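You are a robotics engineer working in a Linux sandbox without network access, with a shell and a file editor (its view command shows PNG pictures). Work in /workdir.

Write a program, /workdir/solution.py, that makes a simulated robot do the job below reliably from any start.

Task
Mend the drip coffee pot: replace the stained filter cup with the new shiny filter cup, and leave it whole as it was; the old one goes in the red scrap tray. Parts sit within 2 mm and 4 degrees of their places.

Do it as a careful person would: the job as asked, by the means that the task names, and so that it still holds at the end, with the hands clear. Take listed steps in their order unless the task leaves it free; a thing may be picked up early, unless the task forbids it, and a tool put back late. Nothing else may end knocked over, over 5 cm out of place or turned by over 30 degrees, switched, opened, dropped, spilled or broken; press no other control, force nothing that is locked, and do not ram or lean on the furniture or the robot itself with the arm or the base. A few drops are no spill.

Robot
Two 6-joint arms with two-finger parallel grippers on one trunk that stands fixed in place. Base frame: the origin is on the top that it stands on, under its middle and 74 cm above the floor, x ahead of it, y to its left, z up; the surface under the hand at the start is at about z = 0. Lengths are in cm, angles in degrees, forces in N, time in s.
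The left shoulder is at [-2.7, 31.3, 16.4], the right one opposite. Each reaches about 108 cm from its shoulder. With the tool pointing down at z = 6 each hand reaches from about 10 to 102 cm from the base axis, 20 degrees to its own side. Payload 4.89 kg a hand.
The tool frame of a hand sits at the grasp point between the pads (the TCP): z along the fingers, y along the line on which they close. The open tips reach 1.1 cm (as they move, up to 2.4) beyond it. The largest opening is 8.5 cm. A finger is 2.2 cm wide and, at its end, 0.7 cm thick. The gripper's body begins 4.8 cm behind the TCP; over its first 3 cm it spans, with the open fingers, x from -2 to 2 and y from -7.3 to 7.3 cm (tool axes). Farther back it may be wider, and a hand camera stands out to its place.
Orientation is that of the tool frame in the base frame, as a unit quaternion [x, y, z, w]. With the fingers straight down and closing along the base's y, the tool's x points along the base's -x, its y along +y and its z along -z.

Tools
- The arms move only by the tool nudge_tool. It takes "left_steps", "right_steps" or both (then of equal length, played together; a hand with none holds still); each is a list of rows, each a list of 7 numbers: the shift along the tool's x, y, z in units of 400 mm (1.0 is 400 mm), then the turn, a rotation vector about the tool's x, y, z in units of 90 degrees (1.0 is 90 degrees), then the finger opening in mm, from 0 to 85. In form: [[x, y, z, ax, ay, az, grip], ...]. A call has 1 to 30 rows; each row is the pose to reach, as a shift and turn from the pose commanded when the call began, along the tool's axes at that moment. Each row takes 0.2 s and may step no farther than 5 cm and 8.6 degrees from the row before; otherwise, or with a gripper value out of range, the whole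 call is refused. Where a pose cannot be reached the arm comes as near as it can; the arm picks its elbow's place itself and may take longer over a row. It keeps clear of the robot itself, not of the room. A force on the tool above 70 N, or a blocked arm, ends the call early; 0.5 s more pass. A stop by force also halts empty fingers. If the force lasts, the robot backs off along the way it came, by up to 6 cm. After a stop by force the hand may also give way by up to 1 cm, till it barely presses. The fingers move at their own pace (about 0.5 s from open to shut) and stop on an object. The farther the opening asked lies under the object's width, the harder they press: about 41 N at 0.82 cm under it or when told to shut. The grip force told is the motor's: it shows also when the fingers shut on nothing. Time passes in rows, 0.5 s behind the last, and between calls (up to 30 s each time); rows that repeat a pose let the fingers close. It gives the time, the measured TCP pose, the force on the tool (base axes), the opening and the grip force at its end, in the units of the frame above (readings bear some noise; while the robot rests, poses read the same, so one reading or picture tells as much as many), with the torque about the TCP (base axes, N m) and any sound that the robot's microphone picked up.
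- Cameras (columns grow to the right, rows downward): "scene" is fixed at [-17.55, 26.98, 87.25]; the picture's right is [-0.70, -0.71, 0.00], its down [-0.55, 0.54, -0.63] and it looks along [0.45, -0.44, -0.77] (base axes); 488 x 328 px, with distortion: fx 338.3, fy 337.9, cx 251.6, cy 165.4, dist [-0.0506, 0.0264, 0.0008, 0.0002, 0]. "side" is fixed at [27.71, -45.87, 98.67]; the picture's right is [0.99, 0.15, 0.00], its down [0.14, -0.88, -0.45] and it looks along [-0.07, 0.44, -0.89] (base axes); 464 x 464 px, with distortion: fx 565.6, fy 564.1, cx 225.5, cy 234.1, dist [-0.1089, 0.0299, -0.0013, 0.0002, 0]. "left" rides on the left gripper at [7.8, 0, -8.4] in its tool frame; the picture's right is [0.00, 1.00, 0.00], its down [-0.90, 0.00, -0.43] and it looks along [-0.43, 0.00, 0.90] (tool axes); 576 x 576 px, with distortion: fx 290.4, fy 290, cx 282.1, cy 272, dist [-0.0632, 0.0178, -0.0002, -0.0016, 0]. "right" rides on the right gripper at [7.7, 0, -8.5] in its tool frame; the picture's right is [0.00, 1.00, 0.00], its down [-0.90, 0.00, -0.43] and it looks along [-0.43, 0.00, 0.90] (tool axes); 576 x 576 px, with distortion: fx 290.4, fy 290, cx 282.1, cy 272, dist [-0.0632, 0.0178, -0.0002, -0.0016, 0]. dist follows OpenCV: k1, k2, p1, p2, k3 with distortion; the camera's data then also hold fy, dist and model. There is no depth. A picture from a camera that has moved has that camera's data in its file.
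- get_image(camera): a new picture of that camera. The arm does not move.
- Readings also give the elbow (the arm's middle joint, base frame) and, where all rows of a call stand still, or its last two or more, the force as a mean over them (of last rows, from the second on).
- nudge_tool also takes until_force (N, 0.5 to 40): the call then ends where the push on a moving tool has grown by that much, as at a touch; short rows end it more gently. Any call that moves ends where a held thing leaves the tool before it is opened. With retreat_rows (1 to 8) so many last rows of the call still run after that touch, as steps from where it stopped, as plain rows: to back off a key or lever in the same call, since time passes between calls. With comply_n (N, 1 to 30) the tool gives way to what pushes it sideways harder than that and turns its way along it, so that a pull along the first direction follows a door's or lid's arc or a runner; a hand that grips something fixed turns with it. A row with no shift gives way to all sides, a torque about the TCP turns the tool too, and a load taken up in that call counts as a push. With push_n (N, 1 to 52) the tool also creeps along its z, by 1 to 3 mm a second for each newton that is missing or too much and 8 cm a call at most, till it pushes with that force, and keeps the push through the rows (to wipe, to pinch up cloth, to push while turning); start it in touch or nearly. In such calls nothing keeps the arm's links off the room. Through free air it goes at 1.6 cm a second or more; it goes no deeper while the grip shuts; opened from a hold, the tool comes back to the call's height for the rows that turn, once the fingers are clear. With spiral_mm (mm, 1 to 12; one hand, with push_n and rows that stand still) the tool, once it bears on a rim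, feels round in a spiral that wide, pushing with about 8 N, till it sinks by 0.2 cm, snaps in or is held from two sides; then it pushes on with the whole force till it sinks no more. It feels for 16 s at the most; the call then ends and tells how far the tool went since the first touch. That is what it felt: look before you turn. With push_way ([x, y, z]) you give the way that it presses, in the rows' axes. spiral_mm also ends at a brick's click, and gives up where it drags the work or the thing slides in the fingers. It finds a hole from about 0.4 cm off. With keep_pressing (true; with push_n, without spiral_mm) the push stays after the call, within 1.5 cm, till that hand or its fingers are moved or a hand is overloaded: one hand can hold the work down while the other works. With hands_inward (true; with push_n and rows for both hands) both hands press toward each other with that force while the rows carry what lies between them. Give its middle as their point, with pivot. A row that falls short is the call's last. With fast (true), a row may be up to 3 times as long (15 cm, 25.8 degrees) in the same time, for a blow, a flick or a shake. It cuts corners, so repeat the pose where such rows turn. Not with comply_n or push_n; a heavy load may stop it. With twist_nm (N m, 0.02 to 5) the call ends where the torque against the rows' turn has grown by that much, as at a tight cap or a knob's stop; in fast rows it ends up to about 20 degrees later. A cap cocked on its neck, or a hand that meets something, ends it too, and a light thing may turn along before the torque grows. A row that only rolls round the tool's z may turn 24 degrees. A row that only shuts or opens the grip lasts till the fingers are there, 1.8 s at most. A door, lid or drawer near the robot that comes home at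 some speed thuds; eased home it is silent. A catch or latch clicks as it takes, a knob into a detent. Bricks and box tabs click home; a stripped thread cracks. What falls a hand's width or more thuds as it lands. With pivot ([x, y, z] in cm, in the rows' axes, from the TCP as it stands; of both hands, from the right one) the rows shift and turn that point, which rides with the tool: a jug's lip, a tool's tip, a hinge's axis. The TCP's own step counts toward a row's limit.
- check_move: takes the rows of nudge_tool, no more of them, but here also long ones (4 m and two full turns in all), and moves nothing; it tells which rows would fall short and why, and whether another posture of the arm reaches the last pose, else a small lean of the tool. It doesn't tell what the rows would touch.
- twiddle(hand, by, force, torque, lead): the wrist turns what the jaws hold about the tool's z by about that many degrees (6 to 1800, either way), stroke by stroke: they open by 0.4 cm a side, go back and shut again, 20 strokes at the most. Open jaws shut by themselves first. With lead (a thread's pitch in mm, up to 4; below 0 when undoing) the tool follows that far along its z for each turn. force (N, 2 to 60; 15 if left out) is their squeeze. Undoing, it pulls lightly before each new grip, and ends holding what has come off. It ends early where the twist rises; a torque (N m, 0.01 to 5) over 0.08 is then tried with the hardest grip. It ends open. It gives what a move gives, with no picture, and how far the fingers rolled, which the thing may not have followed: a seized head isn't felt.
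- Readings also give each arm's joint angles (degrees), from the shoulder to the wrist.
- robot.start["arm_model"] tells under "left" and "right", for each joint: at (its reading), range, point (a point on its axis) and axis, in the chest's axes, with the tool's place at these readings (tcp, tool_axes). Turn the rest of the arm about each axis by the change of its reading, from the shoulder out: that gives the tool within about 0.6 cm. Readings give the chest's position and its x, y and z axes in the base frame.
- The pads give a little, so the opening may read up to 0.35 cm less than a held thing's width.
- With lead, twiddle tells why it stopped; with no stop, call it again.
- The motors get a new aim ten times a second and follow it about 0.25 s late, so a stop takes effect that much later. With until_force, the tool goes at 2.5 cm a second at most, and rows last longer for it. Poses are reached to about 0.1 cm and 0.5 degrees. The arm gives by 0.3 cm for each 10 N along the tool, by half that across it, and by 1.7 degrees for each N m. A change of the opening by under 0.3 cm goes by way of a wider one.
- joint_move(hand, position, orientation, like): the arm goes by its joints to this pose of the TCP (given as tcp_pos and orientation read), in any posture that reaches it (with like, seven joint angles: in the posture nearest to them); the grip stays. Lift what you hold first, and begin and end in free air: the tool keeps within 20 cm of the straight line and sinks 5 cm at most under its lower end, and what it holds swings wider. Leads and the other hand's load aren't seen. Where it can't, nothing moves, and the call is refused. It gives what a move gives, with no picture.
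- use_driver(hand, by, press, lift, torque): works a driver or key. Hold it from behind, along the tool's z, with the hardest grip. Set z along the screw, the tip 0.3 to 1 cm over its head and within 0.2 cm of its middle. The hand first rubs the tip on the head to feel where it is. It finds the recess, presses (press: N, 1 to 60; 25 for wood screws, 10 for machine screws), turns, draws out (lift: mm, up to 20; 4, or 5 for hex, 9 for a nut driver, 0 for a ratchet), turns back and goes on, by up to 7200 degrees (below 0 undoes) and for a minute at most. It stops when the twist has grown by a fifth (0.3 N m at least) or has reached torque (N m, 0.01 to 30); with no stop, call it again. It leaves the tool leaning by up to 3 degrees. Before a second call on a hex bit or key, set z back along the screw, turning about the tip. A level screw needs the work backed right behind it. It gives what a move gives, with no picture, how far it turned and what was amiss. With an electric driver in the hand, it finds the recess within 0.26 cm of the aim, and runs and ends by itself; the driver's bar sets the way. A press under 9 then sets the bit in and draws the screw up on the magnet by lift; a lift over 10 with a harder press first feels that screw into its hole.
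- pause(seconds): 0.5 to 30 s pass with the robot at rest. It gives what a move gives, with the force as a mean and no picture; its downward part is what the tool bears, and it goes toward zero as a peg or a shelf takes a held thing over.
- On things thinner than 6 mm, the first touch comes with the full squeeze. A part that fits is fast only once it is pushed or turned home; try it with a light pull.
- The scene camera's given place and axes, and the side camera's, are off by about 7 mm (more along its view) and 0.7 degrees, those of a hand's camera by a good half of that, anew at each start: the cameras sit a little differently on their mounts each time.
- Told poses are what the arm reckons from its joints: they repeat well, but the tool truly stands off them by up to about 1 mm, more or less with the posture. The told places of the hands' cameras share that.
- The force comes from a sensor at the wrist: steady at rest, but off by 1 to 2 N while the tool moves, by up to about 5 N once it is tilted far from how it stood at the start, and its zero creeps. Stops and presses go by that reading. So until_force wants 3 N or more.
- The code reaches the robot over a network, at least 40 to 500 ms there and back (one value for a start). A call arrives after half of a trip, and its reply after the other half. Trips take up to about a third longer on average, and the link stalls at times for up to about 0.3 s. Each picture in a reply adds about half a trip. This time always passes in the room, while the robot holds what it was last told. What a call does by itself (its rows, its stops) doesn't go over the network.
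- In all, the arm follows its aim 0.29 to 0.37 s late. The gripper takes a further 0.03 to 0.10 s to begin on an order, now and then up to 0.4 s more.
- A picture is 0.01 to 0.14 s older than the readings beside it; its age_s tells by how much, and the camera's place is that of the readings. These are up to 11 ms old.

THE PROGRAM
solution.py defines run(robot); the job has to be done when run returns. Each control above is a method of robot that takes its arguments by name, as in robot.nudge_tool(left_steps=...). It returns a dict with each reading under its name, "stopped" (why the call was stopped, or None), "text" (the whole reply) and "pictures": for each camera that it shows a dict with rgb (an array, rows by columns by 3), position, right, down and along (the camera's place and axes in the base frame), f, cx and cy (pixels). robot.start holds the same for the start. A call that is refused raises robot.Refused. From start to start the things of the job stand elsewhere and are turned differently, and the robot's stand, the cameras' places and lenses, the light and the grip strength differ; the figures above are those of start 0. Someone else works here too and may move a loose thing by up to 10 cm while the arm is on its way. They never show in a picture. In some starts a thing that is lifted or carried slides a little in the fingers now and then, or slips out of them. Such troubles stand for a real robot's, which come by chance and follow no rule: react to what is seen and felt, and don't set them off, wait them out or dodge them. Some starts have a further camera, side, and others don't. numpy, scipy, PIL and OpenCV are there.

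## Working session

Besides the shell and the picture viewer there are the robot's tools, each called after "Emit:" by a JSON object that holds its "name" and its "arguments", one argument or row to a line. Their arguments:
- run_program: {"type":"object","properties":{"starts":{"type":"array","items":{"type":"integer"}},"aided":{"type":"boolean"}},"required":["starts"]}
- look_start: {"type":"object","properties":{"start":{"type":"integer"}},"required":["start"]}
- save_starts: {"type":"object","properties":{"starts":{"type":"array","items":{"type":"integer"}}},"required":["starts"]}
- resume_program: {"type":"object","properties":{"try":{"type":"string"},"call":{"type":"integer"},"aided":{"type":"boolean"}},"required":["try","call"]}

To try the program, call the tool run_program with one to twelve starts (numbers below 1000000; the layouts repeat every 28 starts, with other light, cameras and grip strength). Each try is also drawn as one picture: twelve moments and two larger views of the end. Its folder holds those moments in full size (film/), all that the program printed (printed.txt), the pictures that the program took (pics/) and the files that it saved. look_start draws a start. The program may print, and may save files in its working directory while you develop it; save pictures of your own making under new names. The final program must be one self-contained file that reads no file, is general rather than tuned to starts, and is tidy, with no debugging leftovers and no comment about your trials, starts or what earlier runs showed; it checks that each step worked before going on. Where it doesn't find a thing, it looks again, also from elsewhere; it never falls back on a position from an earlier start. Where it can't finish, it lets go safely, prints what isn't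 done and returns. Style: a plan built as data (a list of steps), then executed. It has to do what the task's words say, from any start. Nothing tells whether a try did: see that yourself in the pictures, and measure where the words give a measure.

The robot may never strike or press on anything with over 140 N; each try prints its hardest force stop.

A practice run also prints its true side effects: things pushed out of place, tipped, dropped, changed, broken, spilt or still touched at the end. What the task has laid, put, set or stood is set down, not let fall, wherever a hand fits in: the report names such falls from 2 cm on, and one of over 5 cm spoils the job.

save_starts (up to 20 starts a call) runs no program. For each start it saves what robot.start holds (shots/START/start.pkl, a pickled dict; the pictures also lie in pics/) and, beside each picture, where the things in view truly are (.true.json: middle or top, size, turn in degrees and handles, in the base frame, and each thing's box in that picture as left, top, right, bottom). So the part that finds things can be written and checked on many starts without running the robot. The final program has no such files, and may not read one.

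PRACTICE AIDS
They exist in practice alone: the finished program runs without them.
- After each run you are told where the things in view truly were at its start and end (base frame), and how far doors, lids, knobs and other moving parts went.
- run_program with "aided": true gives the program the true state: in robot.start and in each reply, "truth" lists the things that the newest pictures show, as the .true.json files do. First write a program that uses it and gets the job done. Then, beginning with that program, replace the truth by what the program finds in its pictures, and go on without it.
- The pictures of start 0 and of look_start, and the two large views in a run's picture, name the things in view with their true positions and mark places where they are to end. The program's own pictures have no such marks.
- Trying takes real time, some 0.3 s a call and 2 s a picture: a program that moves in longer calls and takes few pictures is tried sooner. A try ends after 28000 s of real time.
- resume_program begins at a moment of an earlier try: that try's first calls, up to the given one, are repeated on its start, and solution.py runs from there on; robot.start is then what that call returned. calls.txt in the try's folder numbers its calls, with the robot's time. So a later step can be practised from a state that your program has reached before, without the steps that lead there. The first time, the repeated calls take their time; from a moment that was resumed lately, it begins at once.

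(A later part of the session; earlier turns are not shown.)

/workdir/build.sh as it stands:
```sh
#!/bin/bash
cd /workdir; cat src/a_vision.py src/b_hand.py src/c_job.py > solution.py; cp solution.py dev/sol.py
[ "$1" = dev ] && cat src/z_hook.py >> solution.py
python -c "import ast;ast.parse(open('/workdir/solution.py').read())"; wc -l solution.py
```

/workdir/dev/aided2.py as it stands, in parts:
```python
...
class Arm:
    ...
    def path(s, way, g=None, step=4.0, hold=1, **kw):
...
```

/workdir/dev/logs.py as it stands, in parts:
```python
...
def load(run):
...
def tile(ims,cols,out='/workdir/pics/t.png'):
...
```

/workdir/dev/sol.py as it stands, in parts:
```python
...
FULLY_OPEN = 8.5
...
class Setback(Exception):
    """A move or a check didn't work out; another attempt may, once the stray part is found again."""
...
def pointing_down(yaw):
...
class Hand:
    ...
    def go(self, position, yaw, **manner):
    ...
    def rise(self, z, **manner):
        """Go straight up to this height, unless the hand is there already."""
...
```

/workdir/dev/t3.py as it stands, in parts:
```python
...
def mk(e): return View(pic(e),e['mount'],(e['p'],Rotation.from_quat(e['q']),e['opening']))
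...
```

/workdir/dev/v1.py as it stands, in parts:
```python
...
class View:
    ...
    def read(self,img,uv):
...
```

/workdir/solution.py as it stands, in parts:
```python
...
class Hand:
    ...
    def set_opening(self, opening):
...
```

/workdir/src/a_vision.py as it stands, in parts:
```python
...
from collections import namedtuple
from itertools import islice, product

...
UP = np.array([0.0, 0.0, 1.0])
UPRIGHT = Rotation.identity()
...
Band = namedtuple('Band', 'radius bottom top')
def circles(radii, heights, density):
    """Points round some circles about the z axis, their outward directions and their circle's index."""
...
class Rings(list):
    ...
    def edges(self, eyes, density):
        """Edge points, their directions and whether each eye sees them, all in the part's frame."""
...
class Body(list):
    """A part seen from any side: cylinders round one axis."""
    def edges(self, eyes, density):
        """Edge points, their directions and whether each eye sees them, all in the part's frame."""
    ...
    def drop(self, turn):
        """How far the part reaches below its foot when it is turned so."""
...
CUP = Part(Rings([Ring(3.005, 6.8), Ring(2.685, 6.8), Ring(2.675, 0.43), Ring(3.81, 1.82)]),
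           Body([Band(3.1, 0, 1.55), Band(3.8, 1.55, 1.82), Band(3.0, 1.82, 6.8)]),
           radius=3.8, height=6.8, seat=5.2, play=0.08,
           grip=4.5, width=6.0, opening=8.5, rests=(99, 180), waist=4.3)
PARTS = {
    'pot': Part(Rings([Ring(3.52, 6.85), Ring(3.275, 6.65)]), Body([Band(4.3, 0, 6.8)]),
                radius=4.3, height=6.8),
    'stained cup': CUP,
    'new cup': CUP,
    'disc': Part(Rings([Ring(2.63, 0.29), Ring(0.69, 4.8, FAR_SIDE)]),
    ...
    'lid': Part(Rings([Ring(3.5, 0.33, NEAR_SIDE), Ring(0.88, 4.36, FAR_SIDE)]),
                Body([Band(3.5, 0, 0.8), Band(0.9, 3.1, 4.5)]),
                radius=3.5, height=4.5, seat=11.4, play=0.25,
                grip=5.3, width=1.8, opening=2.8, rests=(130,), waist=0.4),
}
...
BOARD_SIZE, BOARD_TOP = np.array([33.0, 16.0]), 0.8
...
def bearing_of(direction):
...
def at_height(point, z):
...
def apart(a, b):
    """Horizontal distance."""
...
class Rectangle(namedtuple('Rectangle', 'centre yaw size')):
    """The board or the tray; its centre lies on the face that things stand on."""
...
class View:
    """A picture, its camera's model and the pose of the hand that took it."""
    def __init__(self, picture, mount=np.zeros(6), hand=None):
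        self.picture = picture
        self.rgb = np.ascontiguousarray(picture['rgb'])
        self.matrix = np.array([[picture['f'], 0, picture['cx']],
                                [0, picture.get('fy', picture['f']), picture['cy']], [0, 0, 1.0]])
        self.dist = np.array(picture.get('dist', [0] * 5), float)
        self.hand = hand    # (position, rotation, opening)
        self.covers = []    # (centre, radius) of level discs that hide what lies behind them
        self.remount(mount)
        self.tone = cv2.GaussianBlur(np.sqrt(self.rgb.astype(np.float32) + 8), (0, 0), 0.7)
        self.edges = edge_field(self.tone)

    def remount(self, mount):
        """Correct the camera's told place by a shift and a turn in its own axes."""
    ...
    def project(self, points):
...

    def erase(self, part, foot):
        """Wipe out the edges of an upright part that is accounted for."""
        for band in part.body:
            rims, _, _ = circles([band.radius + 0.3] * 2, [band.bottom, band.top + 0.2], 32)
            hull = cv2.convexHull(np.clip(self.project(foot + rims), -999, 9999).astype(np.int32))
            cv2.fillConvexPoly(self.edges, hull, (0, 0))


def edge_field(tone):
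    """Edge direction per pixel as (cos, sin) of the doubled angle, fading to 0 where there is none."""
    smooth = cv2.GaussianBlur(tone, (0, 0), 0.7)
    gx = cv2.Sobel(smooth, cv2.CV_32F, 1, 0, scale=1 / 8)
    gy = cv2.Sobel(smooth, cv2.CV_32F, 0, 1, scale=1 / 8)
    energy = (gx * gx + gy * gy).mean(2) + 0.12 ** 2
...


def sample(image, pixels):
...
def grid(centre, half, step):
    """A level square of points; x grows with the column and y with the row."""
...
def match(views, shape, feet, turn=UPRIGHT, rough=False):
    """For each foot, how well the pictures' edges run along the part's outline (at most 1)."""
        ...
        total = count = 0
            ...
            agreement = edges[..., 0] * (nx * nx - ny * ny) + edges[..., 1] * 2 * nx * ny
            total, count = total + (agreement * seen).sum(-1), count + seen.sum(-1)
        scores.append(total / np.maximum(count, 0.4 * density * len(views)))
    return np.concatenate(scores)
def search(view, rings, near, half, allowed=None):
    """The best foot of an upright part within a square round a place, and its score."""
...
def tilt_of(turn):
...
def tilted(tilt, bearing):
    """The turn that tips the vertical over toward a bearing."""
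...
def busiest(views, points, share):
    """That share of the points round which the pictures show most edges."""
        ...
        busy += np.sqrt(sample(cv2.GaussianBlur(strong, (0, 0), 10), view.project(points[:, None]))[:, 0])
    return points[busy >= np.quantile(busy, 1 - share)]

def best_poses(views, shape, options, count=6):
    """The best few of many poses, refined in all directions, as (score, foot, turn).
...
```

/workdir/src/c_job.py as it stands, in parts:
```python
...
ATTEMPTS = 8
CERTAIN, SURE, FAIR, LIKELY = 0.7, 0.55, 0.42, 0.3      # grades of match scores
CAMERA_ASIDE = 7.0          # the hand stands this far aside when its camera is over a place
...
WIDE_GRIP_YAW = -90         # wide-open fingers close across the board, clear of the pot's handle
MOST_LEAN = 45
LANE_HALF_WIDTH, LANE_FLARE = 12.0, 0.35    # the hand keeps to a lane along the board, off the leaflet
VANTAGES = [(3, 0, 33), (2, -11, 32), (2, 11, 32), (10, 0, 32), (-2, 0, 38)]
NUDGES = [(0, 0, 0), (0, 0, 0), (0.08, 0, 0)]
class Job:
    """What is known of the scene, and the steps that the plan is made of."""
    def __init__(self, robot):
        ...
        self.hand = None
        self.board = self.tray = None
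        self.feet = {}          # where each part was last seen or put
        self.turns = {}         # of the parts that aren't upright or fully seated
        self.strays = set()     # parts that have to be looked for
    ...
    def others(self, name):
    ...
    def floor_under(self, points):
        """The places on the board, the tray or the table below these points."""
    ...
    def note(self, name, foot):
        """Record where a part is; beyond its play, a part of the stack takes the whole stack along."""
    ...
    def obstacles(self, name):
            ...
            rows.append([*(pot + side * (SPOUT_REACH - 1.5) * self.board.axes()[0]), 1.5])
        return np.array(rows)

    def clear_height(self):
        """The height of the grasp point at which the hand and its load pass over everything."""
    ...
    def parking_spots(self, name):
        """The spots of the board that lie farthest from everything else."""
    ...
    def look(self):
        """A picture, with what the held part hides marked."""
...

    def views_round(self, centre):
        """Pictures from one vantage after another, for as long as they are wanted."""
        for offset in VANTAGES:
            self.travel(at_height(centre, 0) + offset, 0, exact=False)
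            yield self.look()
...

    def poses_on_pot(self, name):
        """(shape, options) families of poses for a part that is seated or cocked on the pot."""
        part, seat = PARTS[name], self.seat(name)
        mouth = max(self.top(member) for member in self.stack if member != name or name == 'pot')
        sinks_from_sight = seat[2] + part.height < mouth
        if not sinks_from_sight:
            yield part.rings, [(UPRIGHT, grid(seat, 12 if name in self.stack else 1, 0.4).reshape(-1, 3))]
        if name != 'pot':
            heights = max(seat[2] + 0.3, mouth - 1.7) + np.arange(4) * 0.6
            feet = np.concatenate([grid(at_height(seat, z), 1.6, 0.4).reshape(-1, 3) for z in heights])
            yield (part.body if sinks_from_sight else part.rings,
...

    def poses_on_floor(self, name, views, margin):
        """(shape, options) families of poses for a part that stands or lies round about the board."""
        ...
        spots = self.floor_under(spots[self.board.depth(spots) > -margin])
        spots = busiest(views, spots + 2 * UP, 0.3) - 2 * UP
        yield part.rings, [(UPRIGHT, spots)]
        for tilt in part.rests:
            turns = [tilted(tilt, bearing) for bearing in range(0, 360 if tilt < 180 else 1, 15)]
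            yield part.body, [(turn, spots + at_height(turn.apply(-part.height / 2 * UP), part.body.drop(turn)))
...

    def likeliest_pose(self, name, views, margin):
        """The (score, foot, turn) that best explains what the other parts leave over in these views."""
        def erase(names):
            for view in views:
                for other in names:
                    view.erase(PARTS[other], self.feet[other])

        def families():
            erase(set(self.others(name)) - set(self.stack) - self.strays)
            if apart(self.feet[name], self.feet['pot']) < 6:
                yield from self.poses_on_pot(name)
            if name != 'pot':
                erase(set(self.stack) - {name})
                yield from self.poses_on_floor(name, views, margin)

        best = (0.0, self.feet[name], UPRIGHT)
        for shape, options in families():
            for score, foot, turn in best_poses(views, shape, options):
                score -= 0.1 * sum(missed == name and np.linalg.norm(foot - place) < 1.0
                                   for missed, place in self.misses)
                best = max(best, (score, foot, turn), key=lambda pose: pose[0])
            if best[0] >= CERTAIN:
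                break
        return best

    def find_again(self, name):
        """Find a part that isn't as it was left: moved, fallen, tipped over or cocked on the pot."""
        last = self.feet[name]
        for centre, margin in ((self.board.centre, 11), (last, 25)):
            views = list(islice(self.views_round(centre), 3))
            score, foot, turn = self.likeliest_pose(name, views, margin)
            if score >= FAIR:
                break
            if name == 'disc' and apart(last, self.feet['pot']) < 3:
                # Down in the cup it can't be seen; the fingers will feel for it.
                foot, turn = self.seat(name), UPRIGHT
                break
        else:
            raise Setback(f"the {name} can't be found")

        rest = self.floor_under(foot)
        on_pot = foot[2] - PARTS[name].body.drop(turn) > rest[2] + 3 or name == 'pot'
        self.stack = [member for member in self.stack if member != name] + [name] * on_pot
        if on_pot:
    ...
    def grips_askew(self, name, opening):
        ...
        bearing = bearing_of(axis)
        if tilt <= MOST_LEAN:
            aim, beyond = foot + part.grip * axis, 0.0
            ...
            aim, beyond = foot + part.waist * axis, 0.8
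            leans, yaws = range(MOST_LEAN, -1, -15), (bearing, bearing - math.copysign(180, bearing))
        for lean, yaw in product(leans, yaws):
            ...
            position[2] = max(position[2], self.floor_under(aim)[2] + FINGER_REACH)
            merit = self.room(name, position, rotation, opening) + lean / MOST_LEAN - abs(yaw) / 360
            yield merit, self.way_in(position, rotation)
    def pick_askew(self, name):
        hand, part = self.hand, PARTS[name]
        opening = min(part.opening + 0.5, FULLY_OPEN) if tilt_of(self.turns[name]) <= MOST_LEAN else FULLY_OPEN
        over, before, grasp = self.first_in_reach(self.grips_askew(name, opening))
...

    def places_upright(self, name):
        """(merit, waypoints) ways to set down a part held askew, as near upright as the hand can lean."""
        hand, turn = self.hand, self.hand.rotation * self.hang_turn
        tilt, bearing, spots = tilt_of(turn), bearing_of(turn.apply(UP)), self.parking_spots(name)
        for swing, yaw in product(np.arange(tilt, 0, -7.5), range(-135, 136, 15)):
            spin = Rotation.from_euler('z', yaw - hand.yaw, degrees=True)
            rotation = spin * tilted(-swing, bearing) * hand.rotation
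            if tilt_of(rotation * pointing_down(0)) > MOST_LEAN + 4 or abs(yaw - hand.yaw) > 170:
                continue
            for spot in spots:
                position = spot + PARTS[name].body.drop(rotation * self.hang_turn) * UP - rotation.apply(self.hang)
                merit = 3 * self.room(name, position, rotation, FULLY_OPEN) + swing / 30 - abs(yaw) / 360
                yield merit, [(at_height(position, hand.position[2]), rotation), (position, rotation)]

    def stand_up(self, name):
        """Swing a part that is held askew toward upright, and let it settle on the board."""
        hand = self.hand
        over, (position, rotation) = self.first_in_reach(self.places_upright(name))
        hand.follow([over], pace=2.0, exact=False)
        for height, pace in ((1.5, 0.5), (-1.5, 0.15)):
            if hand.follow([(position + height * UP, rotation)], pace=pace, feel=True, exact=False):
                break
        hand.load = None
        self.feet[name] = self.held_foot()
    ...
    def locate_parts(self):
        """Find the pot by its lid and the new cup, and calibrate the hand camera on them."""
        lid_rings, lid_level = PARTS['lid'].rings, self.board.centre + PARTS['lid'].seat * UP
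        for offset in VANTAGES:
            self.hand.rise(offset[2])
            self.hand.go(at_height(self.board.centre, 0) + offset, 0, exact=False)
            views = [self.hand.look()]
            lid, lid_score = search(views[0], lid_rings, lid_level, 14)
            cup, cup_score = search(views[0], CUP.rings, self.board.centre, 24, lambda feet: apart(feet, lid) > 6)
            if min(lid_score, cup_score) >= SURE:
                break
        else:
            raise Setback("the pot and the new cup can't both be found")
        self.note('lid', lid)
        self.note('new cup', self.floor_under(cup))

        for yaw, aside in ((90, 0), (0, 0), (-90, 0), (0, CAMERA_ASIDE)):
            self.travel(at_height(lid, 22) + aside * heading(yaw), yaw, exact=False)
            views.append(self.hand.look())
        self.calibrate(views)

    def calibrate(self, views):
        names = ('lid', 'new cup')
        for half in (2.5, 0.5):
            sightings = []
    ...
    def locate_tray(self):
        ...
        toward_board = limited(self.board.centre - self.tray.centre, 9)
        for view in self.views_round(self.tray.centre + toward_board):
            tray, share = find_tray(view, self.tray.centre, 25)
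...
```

View /workdir/pics/t.png

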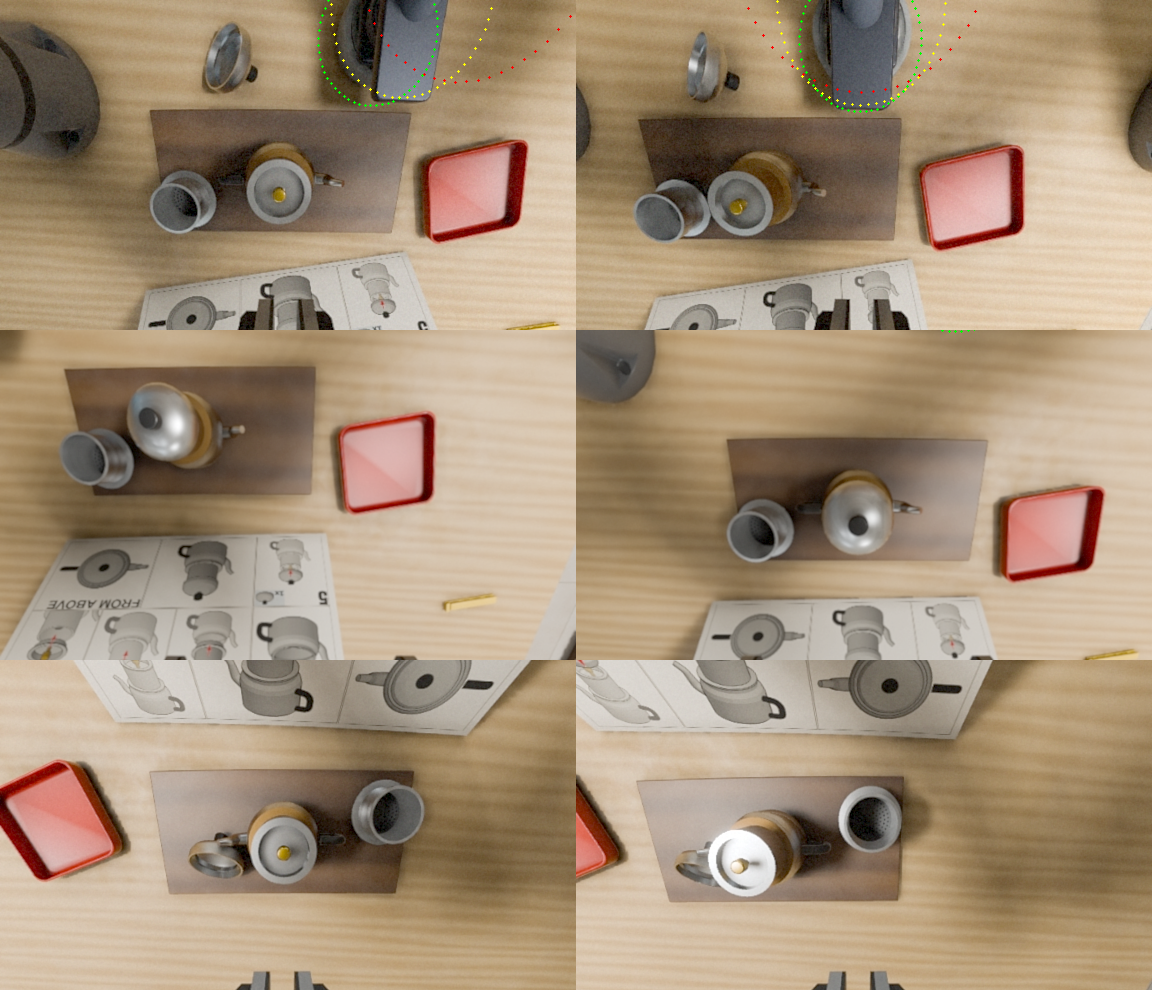

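```bash
cd /workdir && python - <<'E'
def sub(s,a,b,n=1):
    assert s.count(a)==n,(s.count(a),a); return s.replace(a,b)
p='src/a_vision.py'; s=open(p).read()
s=sub(s,"Body([Band(3.5, 0, 0.8), Band(0.9, 3.1, 4.5)])","Body([Band(3.45, 0, 1.35), Band(0.9, 3.15, 4.5)])")
s=sub(s,"rests=(130,), waist=0.4","rests=(130,), waist=0.7")
s=sub(s,'''        self.edges = edge_field(self.tone)
''','''        self.edges = edge_field(self.tone)
        self.erased = np.zeros(self.rgb.shape[:2], np.float32)
''')
a=s.index("    def erase(self"); b=s.index("def edge_field")
s=s[:a]+'''    def silhouette(self, part, foot):
        """The pixels that an upright part takes up."""
        mask = np.zeros(self.rgb.shape[:2], np.uint8)
        for band in part.body:
            rims, _, _ = circles([band.radius + 0.3] * 2, [band.bottom, band.top + 0.2], 32)
            pixels = np.clip(self.project(foot + rims), -999, 9999).astype(np.int32)
            cv2.fillConvexPoly(mask, cv2.convexHull(pixels), 1)
        return mask > 0

    def erase(self, part, foot):
        """Wipe out the edges of an upright part that is accounted for."""
        mask = self.silhouette(part, foot)
        self.edges[mask], self.erased[mask] = 0, 1

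    def keep_changes(self, earlier):
        """Wipe out the edges of the background, as an earlier view from the same place shows it."""
        floor = grid(at_height(self.eye, BOARD_TOP), 15, 15)[::2, ::2].reshape(-1, 3)
        warp = cv2.getPerspectiveTransform(*(view.project(floor).astype(np.float32) for view in (earlier, self)))
        then, unknown = (cv2.warpPerspective(image, warp, self.rgb.shape[1::-1], borderMode=cv2.BORDER_REPLICATE)
                         for image in (earlier.tone, earlier.erased))
        now, then = (cv2.GaussianBlur(tone, (0, 0), 1.2) for tone in (self.tone, then))
        then *= np.median(now / then, axis=(0, 1))
        near, wide = np.ones((3, 3), np.uint8), np.ones((7, 7), np.uint8)
        change = np.maximum(now - cv2.dilate(then, near), cv2.erode(then, near) - now).max(-1)
        changed = cv2.morphologyEx(np.uint8((change > 0.35) | (unknown > 0)), cv2.MORPH_OPEN, near)
        self.edges[cv2.dilate(changed, wide) == 0] = 0


'''+s[b:]
s=sub(s,'''            total, count = total + (agreement * seen).sum(-1), count + seen.sum(-1)
''','''            total += (agreement * seen).sum(-1)
            count += ((1 - 0.6 * sample(view.erased, pixels)) * seen).sum(-1)
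''')
s=sub(s,"    return points[busy >= np.quantile(busy, 1 - share)]","    return points[busy >= max(np.quantile(busy, 1 - share), busy.max() / 4)]")
open(p,'w').write(s)

p='src/c_job.py'; s=open(p).read()
s=sub(s,"CERTAIN, SURE, FAIR, LIKELY = 0.7, 0.55, 0.42, 0.3 ","CERTAIN, SURE, LIKELY = 0.7, 0.55, 0.3 ")
s=sub(s,"MOST_LEAN = 45\n","GRIP_LEAN, MOST_LEAN = 45, 61\nRIGHTS_ITSELF = 62         # from up to this tilt a part settles back on its foot\nTRUNK = [(0, 0, 11, 7), (0, 0, 100, 2)]     # as rows of (x, y, top, radius)\n")
s=sub(s,'''        self.board = self.tray = None
''','''        self.board = self.tray = None
        self.background = []    # views from the first vantages, before anything was moved
''')
s=sub(s,'''        return np.array(rows)
''','''        arms = [(*hand.base[:2], 25, 10) for hand in self.hands.values()]
        return np.array(rows + arms + TRUNK)
''')
a=s.index("    def poses_on_pot"); b=s.index("    def poses_on_floor")
s=s[:a]+'''    def poses_on_pot(self, name):
        """(shape, options) families of poses for a part that is seated or cocked on the pot."""
        rings, seat = PARTS[name].rings, self.seat(name)
        yield rings, [(UPRIGHT, grid(seat, 12 if name in self.stack else 1, 0.4).reshape(-1, 3))]
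        if name != 'pot':
            feet = np.concatenate([grid(seat + lift * UP, 1.6, 0.4) for lift in (0.3, 0.9, 1.5, 2.1)])
            yield rings, [(tilted(tilt, bearing), feet.reshape(-1, 3))
                          for tilt, bearing in product((8, 22), range(0, 360, 30))]

'''+s[b:]
s=sub(s,"busiest(views, spots + 2 * UP, 0.3)","busiest(views, spots + 2 * UP, 0.15)")
s=sub(s,"else 1, 15)]","else 1, 10)]")
a=s.index("    def likeliest_pose"); b=s.index("        rest = self.floor_under(foot)")
s=s[:a]+'''    def likeliest_pose(self, name, views, margin):
        """The (score, foot, turn) that best explains what the other parts leave over in these views."""
        def erase(names):
            for view, other in product(views, names):
                view.erase(PARTS[other], self.feet[other])

        def best_of(families):
            poses = [(0.0, self.feet[name], UPRIGHT)]
            for shape, options in families:
                poses += [(score - 0.1 * self.misses_near(name, foot), foot, turn)
                          for score, foot, turn in best_poses(views, shape, options)]
                poses.sort(key=lambda pose: -pose[0])
                if poses[0][0] >= CERTAIN:
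                    break
            return poses[0]

        under = [member for member in self.stack if member != name]
        erase(set(self.others(name)) - set(under) - self.strays)
        if name != 'disc' and apart(self.feet[name], self.feet['pot']) < 6:
            pose = best_of(self.poses_on_pot(name))
            bare = [match(views, PARTS[member].rings, self.feet[member][None])[0] for member in under]
            if pose[0] > max([SURE - 0.1] + bare) or name == 'pot':
                return pose
        erase(under)
        return best_of(self.poses_on_floor(name, views, margin))

    def misses_near(self, name, foot):
        return sum(missed == name and np.linalg.norm(foot - place) < 1.0 for missed, place in self.misses)

    def find_again(self, name):
        """Find a part that isn't as it was left: moved, fallen, tipped over or cocked on the pot."""
        last = self.feet[name]
        views = list(islice(self.views_round(self.board.centre), len(self.background)))
        for view, earlier in zip(views, self.background):
            view.keep_changes(earlier)
        score, foot, turn = self.likeliest_pose(name, views, 26)
        if score < LIKELY:
            if name == 'disc' and apart(last, self.feet['pot']) < 3:
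                # Down in the cup it can't be seen; the fingers will feel for it.
                foot, turn = self.seat(name), UPRIGHT
            else:
                score, foot, turn = self.likeliest_pose(name, list(islice(self.views_round(last), 2, 5)), 4)
                if score < SURE:
                    raise Setback(f"the {name} can't be found")

'''+s[b:]
s=sub(s,"member != name] + [name] * on_pot","member != name] + ([name] if on_pot else [])")
s=sub(s,"[:60]","[:100]")
s=sub(s,"        if tilt <= MOST_LEAN:","        if tilt <= GRIP_LEAN:")
s=sub(s,"leans, yaws = range(MOST_LEAN, -1, -15), (bearing, bearing - math.copysign(180, bearing))",
 "leans = range(max(GRIP_LEAN - 15 * self.misses_near(name, foot), 0), -1, -15)\n            yaws = bearing, bearing - math.copysign(180, bearing)")
s=sub(s,"+ lean / MOST_LEAN - abs","+ lean / GRIP_LEAN - abs")
s=sub(s,"tilt_of(self.turns[name]) <= MOST_LEAN else","tilt_of(self.turns[name]) <= GRIP_LEAN else")
a=s.index("    def places_upright"); b=s.index("    def stand_up")
s=s[:a]+'''    def places_upright(self, name):
        """(merit, waypoints) ways to set down a part that is held askew.

        It is swung as near upright as the hand can lean, or else only laid where a better grip has room.
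        """
        hand, turn = self.hand, self.hand.rotation * self.hang_turn
        tilt, bearing, spots = tilt_of(turn), bearing_of(turn.apply(UP)), self.parking_spots(name)
        swings = [swing for swing in np.arange(tilt, 0, -7.5) if tilt - swing < RIGHTS_ITSELF or swing > 80]
        better_grip = tilted(GRIP_LEAN, bearing) * pointing_down(hand.yaw)
        for swing, yaw in product(swings + [0], range(-135, 136, 15)):
            spin = Rotation.from_euler('z', yaw - hand.yaw, degrees=True)
            rotation = spin * tilted(-swing, bearing) * hand.rotation
            if tilt_of(rotation * pointing_down(0)) > MOST_LEAN or abs(yaw - hand.yaw) > 170:
                continue
            for spot in spots:
                foot = spot + PARTS[name].body.drop(rotation * self.hang_turn) * UP
                position = foot - rotation.apply(self.hang)
                room = min(self.room(name, position, pose, FULLY_OPEN)
                           for pose in ([rotation] if swing else [rotation, spin * better_grip]))
                merit = 3 * room - max(tilt - swing, 35 if tilt > GRIP_LEAN else 0) / 30 - abs(yaw) / 360
                yield merit, [(at_height(position, hand.position[2]), rotation), (position, rotation)]

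'''+s[b:]
a=s.index("        lid_rings, lid_level"); b=s.index("        for yaw, aside in ((90, 0)")
s=s[:a]+'''        lid_rings, lid_level = PARTS['lid'].rings, self.board.centre + PARTS['lid'].seat * UP
        views = []
        for offset in VANTAGES:
            self.hand.rise(offset[2])
            self.hand.go(at_height(self.board.centre, 0) + offset, 0, exact=False)
            views.append(self.hand.look())
            if len(views) >= 3:
                lid, lid_score = search(views[-1], lid_rings, lid_level, 14)
                cup, cup_score = search(views[-1], CUP.rings, self.board.centre, 24, lambda feet: apart(feet, lid) > 6)
                if min(lid_score, cup_score) >= SURE:
                    break
        else:
            raise Setback("the pot and the new cup can't both be found")
        self.note('lid', lid)
        self.note('new cup', self.floor_under(cup))

'''+s[b:]
s=sub(s,'''        self.calibrate(views)
''','''        self.calibrate(views)
        self.background = views[:3]
        for view, (name, foot) in product(self.background, self.feet.items()):
            view.erase(PARTS[name], foot)
''')
s=sub(s,"VANTAGES = [(3, 0, 33), (2, -11, 32), (2, 11, 32), (10, 0, 32), (-2, 0, 38)]","VANTAGES = [(2, 11, 32), (2, -11, 32), (3, 0, 33), (10, 0, 32), (-2, 0, 38)]")
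s=sub(s,'''    def views_round(self, centre):
        """Pictures from one vantage after another, for as long as they are wanted."""
        for offset in VANTAGES:
''','''    def views_round(self, centre, vantages):
        """Pictures from one vantage after another, for as long as they are wanted."""
        for offset in vantages:
''')
s=sub(s,"list(islice(self.views_round(self.board.centre), len(self.background)))","list(self.views_round(self.board.centre, VANTAGES[:3]))")
s=sub(s,"list(islice(self.views_round(last), 2, 5))","list(self.views_round(last, VANTAGES[2:]))")
s=sub(s,"self.views_round(self.tray.centre + toward_board)","self.views_round(self.tray.centre + toward_board, VANTAGES[2:] + VANTAGES[:2])")
open(p,'w').write(s)
p='src/a_vision.py'; s=open(p).read()
s=sub(s,"import islice, product","import product")
open(p,'w').write(s)
E
./build.sh dev && cat src/x_drop.py >> solution.py
cat > dev/t7.py <<'E'
import sys,time; sys.path[:0]=['dev']
from sol import *; from logs import *
np.set_printoptions(precision=2,suppress=True,linewidth=200)
out=[]
for run,name in (('019_start52','lid'),('019_start59','lid'),('019_start53','dish'),('019_start64','lid')):
    L=load(run); i0=[i for i,e in enumerate(L) if 'locate_parts' in e['tag']][0]; i1=[i for i,e in enumerate(L) if 'find_again' in e['tag']][0]
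    e=L[i1]; mk=lambda x:View(pic(x),e['mount'],(x['p'],Rotation.from_quat(x['q']),x['opening']))
    r,v=mk(L[i0]),mk(e)
    for n,f in L[i0+5]['feet'].items(): r.erase(PARTS[n],f)
    v.keep_changes(r)
    j=Job.__new__(Job); j.board=Rectangle(*e['board']); j.tray=Rectangle(*e['tray']); j.feet=e['feet']; j.stack=e['stack']; j.strays={name}; j.misses=[]; j.hand=type('H',(),dict(load=None))
    t0=time.time(); s,f,tu=j.likeliest_pose(name,[v],26); print(run,'%.2f'%s,f+tu.apply(UP*PARTS[name].height/2),tilt_of(tu),'%.1fs'%(time.time()-t0))
    out.append((np.clip(np.linalg.norm(v.edges,axis=-1),0,1)*255).astype(np.uint8)[:380])
tile(out,2)
E
python dev/t7.py
```

```text
1360 solution.py
019_start52 0.67 [  3.08 -16.44   1.14] 128.72476815671496 2.2s
019_start59 0.58 [ 41.13 -11.95   1.86] 129.45052716958048 2.2s
019_start53 0.74 [19.42  2.48  2.46] 1.0341473105412804 0.1s
019_start64 0.73 [ 36.09 -14.25   2.9 ] 4.755128379190258 0.2s
```

View /workdir/pics/t.png

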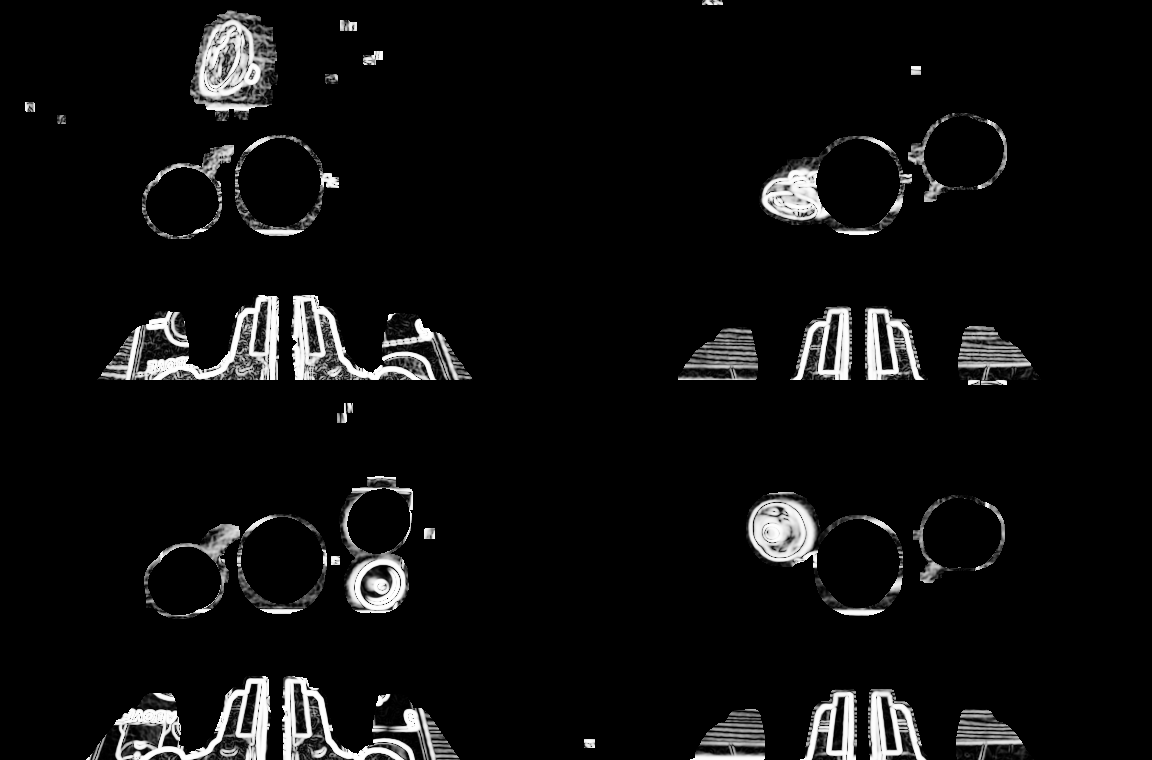

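```bash
cd /workdir && python - <<'E'
def sub(s,a,b,n=1):
    assert s.count(a)==n,(s.count(a),a); return s.replace(a,b)
p='src/c_job.py'; s=open(p).read()
s=sub(s,'''        last = self.feet[name]
        views = list(''','''        last = self.feet[name]
        self.hand.rise(self.clear_height(), exact=False)
        if not self.hand.load:
            self.hand.set_opening(FULLY_OPEN)
        views = list(''')
open(p,'w').write(s)
E
./build.sh dev && cat src/x_drop.py >> solution.py
```

```text
1363 solution.py
```

Emit:
{"name": "run_program", "arguments": {
  "starts": [52,53,59,64],
  "aided": true
}}

```text
start 52: the program ran to its end; ended at 224 s after 126 calls; force stops 0; side effects: none; picture: runs/020_start52/film.png
truly, at the start (base frame, cm): drip pot middle [15.7, -11.6, 4.2], turned -90.0 degrees; shiny filter cup middle [18.7, -23.9, 4.2], turned -180.0 degrees; drip pot lid middle [15.7, -11.5, 14.5], turned -90.0 degrees; stained filter cup middle [15.7, -11.5, 9.4], turned -90.0 degrees; scrap top [17.4, 15.1, 0.4], turned -76.0 degrees; drip coffee pot leaflet middle [39.8, -11.1, 13.3], turned -80.0 degrees; dial middle [70.0, -14.0, 20.8], turned to 0.0 degrees (shut 0.0, open 355.0); kitchen timer middle [70.0, -14.0, 17.7], turned 0.0 degrees; kitchen scale middle [73.0, -40.0, 16.9], turned 0.0 degrees; kitchen scale tare button middle [78.5, -48.6, 17.9], slid to -0.0 (shut 0.0, open 0.2)
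truly, at the end (base frame, cm): drip pot middle [15.7, -11.6, 4.2], turned -90.0 degrees; shiny filter cup middle [18.7, -23.9, 4.2], turned -180.0 degrees; water spreader dish middle [15.7, -11.4, 12.9], turned -92.0 degrees; drip pot lid middle [-14.8, -0.6, 2.1], turned -149.0 degrees; stained filter cup middle [15.7, -11.5, 9.4], turned -90.0 degrees; scrap top [17.4, 15.1, 0.4], turned -76.0 degrees; coffee board middle [15.7, -11.5, 0.4], turned -90.0 degrees; drip coffee pot leaflet middle [39.8, -11.1, 13.3], turned -80.0 degrees
truly, parts that move: dial turns from 0 (shut) to 355 (open) degrees: 0 at the start, 0 to 0 on the way, 0 at the end; kitchen scale tare button slides from 0 (shut) to 2 (open) mm: -0 at the start, -0 to -0 on the way, -0 at the end
DROP lid [ 15.55 -11.48  21.81] tilt 25 @33
take off the lid: the lid slipped out of the fingers @33
take off the lid: the lid can't be found @48
take off the lid: the lid can't be found @61
take off the lid: the lid can't be found @74
take off the lid: the lid can't be found @87
take off the lid: the lid can't be found @100
take off the lid: the lid can't be found @113
take off the lid: the lid can't be found @126
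Not done: take off the lid; take off the spreader dish; take out the press disc; measure the tray; put the stained cup in the tray; fit the new cup; put the press disc back; put the spreader dish back; put the lid back @126

start 53: the program ran to its end; ended at 638 s after 317 calls; force stops 0; side effects: none; picture: runs/020_start53/film.png
truly, at the start (base frame, cm): drip pot middle [15.9, -10.8, 4.2], turned -90.0 degrees; shiny filter cup middle [18.8, -23.1, 4.2], turned 180.0 degrees; drip pot lid middle [15.9, -10.7, 14.5], turned -90.0 degrees; stained filter cup middle [15.9, -10.7, 9.4], turned -90.0 degrees; scrap top [16.3, 16.1, 0.4], turned -75.0 degrees; dial middle [70.0, -14.0, 20.8], turned to 0.0 degrees (shut 0.0, open 355.0); kitchen timer middle [70.0, -14.0, 17.7], turned 0.0 degrees; drip coffee pot leaflet middle [38.1, -13.0, 13.3], turned -91.0 degrees; kitchen scale middle [73.0, -40.0, 16.9], turned 0.0 degrees; kitchen scale tare button middle [78.5, -48.6, 17.9], slid to -0.0 (shut 0.0, open 0.2); empty can middle [87.0, -10.0, 21.9], turned 0.0 degrees
truly, at the end (base frame, cm): drip pot middle [15.9, -10.8, 4.2], turned -90.0 degrees; shiny filter cup middle [15.8, -10.7, 9.4], turned -90.0 degrees; drip pot lid middle [15.8, -10.7, 14.5], turned 67.0 degrees; stained filter cup middle [16.3, 15.8, 3.8], turned -90.0 degrees; scrap top [16.3, 16.1, 0.4], turned -75.0 degrees; drip coffee pot leaflet middle [38.2, -13.0, 13.3], turned -92.0 degrees; coffee board middle [15.9, -10.7, 0.4], turned -90.0 degrees
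truly, parts that move: dial turns from 0 (shut) to 355 (open) degrees: 0 at the start, 0 to 0 on the way, 0 at the end; kitchen scale tare button slides from 0 (shut) to 2 (open) mm: -0 at the start, -0 to -0 on the way, -0 at the end; bag clip jaw turns from 0 (shut) to 110 (open) degrees: -0 at the start, -0 to -0 on the way, -0 at the end
DROP dish [11.15  1.94 18.41] tilt 10 @49
take off the spreader dish: the dish slipped out of the fingers @49
DROP disc [ 15.7  -10.71  20.63] tilt 0 @85
take out the press disc: the disc slipped out of the fingers @85
DROP disc [ 10.66 -24.17  20.62] tilt 0 @160
put the press disc back: the disc slipped out of the fingers @160
DROP lid [ 22.65 -10.71  21.85] tilt 0 @222
put the lid back: the lid slipped out of the fingers @222
put the lid back: the lid was askew and has been set down afresh @246
put the lid back: the lid was askew and has been set down afresh @267
put the lid back: the lid was askew and has been set down afresh @289
Done: the pot is whole with the new cup, and the stained cup is in the tray. @317

start 59: the program ran to its end; ended at 973 s after 437 calls; force stops 0; side effects: none; picture: runs/020_start59/film.png
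truly, at the start (base frame, cm): drip pot middle [39.3, -3.4, 4.2], turned 90.0 degrees; shiny filter cup middle [36.3, 8.9, 4.2], turned 0.0 degrees; drip pot lid middle [39.3, -3.5, 14.5], turned 90.0 degrees; stained filter cup middle [39.3, -3.5, 9.4], turned 90.0 degrees; scrap top [37.3, -33.1, 0.4], turned 109.0 degrees; red scrap tray middle [37.3, -33.1, 1.4], turned 109.0 degrees; coffee board middle [39.3, -3.5, 0.4], turned 90.0 degrees
truly, at the end (base frame, cm): drip pot middle [41.5, -2.8, 4.2], turned 113.0 degrees; shiny filter cup middle [41.6, -3.0, 9.4], turned 115.0 degrees; water spreader dish middle [41.6, -3.1, 12.9], turned 149.0 degrees; drip pot lid middle [30.5, 4.5, 2.3], turned 138.0 degrees; stained filter cup middle [37.3, -32.8, 3.8], turned 89.0 degrees; scrap top [37.3, -33.1, 0.4], turned 109.0 degrees; drip coffee pot leaflet middle [18.9, -2.1, 13.3], turned 93.0 degrees; coffee board middle [39.3, -3.5, 0.4], turned 90.0 degrees
truly, parts that move: bag clip jaw turns from 0 (shut) to 110 (open) degrees: -0 at the start, -0 to -0 on the way, -0 at the end; dial turns from 0 (shut) to 355 (open) degrees: 0 at the start, 0 to 0 on the way, 0 at the end
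DROP lid [38.73 -5.56 21.87] tilt 0 @34
take off the lid: the lid slipped out of the fingers @34
take off the lid: the lid was askew and has been set down afresh @57
take off the lid: the lid was askew and has been set down afresh @80
take off the lid: the lid was askew and has been set down afresh @101
take off the lid: the lid was askew and has been set down afresh @122
take off the lid: the lid is no longer where it was seen @133
DROP dish [ 43.54 -16.46  18.43] tilt 0 @169
take off the spreader dish: the dish slipped out of the fingers @169
DROP disc [45.7   0.91 20.62] tilt 0 @259
put the press disc back: the disc slipped out of the fingers @259
DROP dish [46.37 -2.8  18.41] tilt 0 @301
put the spreader dish back: the dish slipped out of the fingers @301
DROP lid [ 39.3  -11.35  21.88] tilt 25 @342
put the lid back: the lid slipped out of the fingers @342
put the lid back: the hand met something on the way to the lid @356
put the lid back: the hand met something on the way to the lid @368
put the lid back: the hand met something on the way to the lid @379
put the lid back: the lid was askew and has been set down afresh @402
put the lid back: the lid was askew and has been set down afresh @425
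put the lid back: the arm fell short of its goal @434
put the lid back: the arm fell short of its goal @436
Not done: put the lid back @437

start 64: the program ran to its end; ended at 741 s after 352 calls; force stops 0; side effects: wj filter old on the floor; picture: runs/020_start64/film.png
truly, at the start (base frame, cm): drip pot middle [39.3, -3.4, 4.2], turned 90.0 degrees; shiny filter cup middle [36.3, 8.9, 4.2], turned 0.0 degrees; drip pot lid middle [39.3, -3.5, 14.5], turned 90.0 degrees; stained filter cup middle [39.3, -3.5, 9.4], turned 90.0 degrees; scrap top [38.9, -34.6, 0.4], turned 74.0 degrees; red scrap tray middle [38.9, -34.6, 1.4], turned 74.0 degrees; drip coffee pot leaflet middle [17.4, -3.8, 13.3], turned 85.0 degrees; coffee board middle [39.3, -3.5, 0.4], turned 90.0 degrees
truly, at the end (base frame, cm): drip pot middle [39.3, -3.4, 4.2], turned 90.0 degrees; shiny filter cup middle [36.3, 8.9, 4.2], turned 0.0 degrees; coffee press disc middle [44.1, 9.7, 3.3], turned 90.0 degrees; water spreader dish middle [43.8, -16.0, 2.1], turned 90.0 degrees; drip pot lid middle [35.4, -15.9, 3.1], turned -22.0 degrees; stained filter cup middle [137.9, 7.1, -70.6], turned -103.0 degrees; scrap top [38.9, -34.6, 0.4], turned 74.0 degrees; drip coffee pot leaflet middle [17.4, -3.8, 13.3], turned 85.0 degrees; coffee board middle [39.3, -3.5, 0.4], turned 90.0 degrees; red scrap tray middle [38.9, -34.6, 1.4], turned 74.0 degrees
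truly, parts that move: bag clip jaw turns from 0 (shut) to 110 (open) degrees: -0 at the start, -0 to -0 on the way, -0 at the end
DROP lid [ 36.07 -13.61  21.87] tilt 0 @37
take off the lid: the lid slipped out of the fingers @37
take off the lid: the lid was askew and has been set down afresh @60
take off the lid: the lid was askew and has been set down afresh @81
take off the lid: the lid was askew and has been set down afresh @102
take off the lid: the lid was askew and has been set down afresh @123
take off the lid: the lid was askew and has been set down afresh @144
take off the lid: the lid was askew and has been set down afresh @165
DROP dish [39.22 -3.43 18.39] tilt 0 @200
take off the spreader dish: the dish slipped out of the fingers @200
DROP stained cup [ 39.09 -27.05  14.36] tilt 0 @253
put the stained cup in the tray: the stained cup slipped out of the fingers @253
put the stained cup in the tray: the stained cup was askew and has been set down afresh @274
put the stained cup in the tray: the stained cup can't be found @287
put the stained cup in the tray: the stained cup can't be found @300
put the stained cup in the tray: the stained cup can't be found @313
put the stained cup in the tray: the stained cup can't be found @326
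put the stained cup in the tray: the stained cup can't be found @339
put the stained cup in the tray: the stained cup can't be found @352
Not done: put the stained cup in the tray; fit the new cup; put the press disc back; put the spreader dish back; put the lid back @352
```

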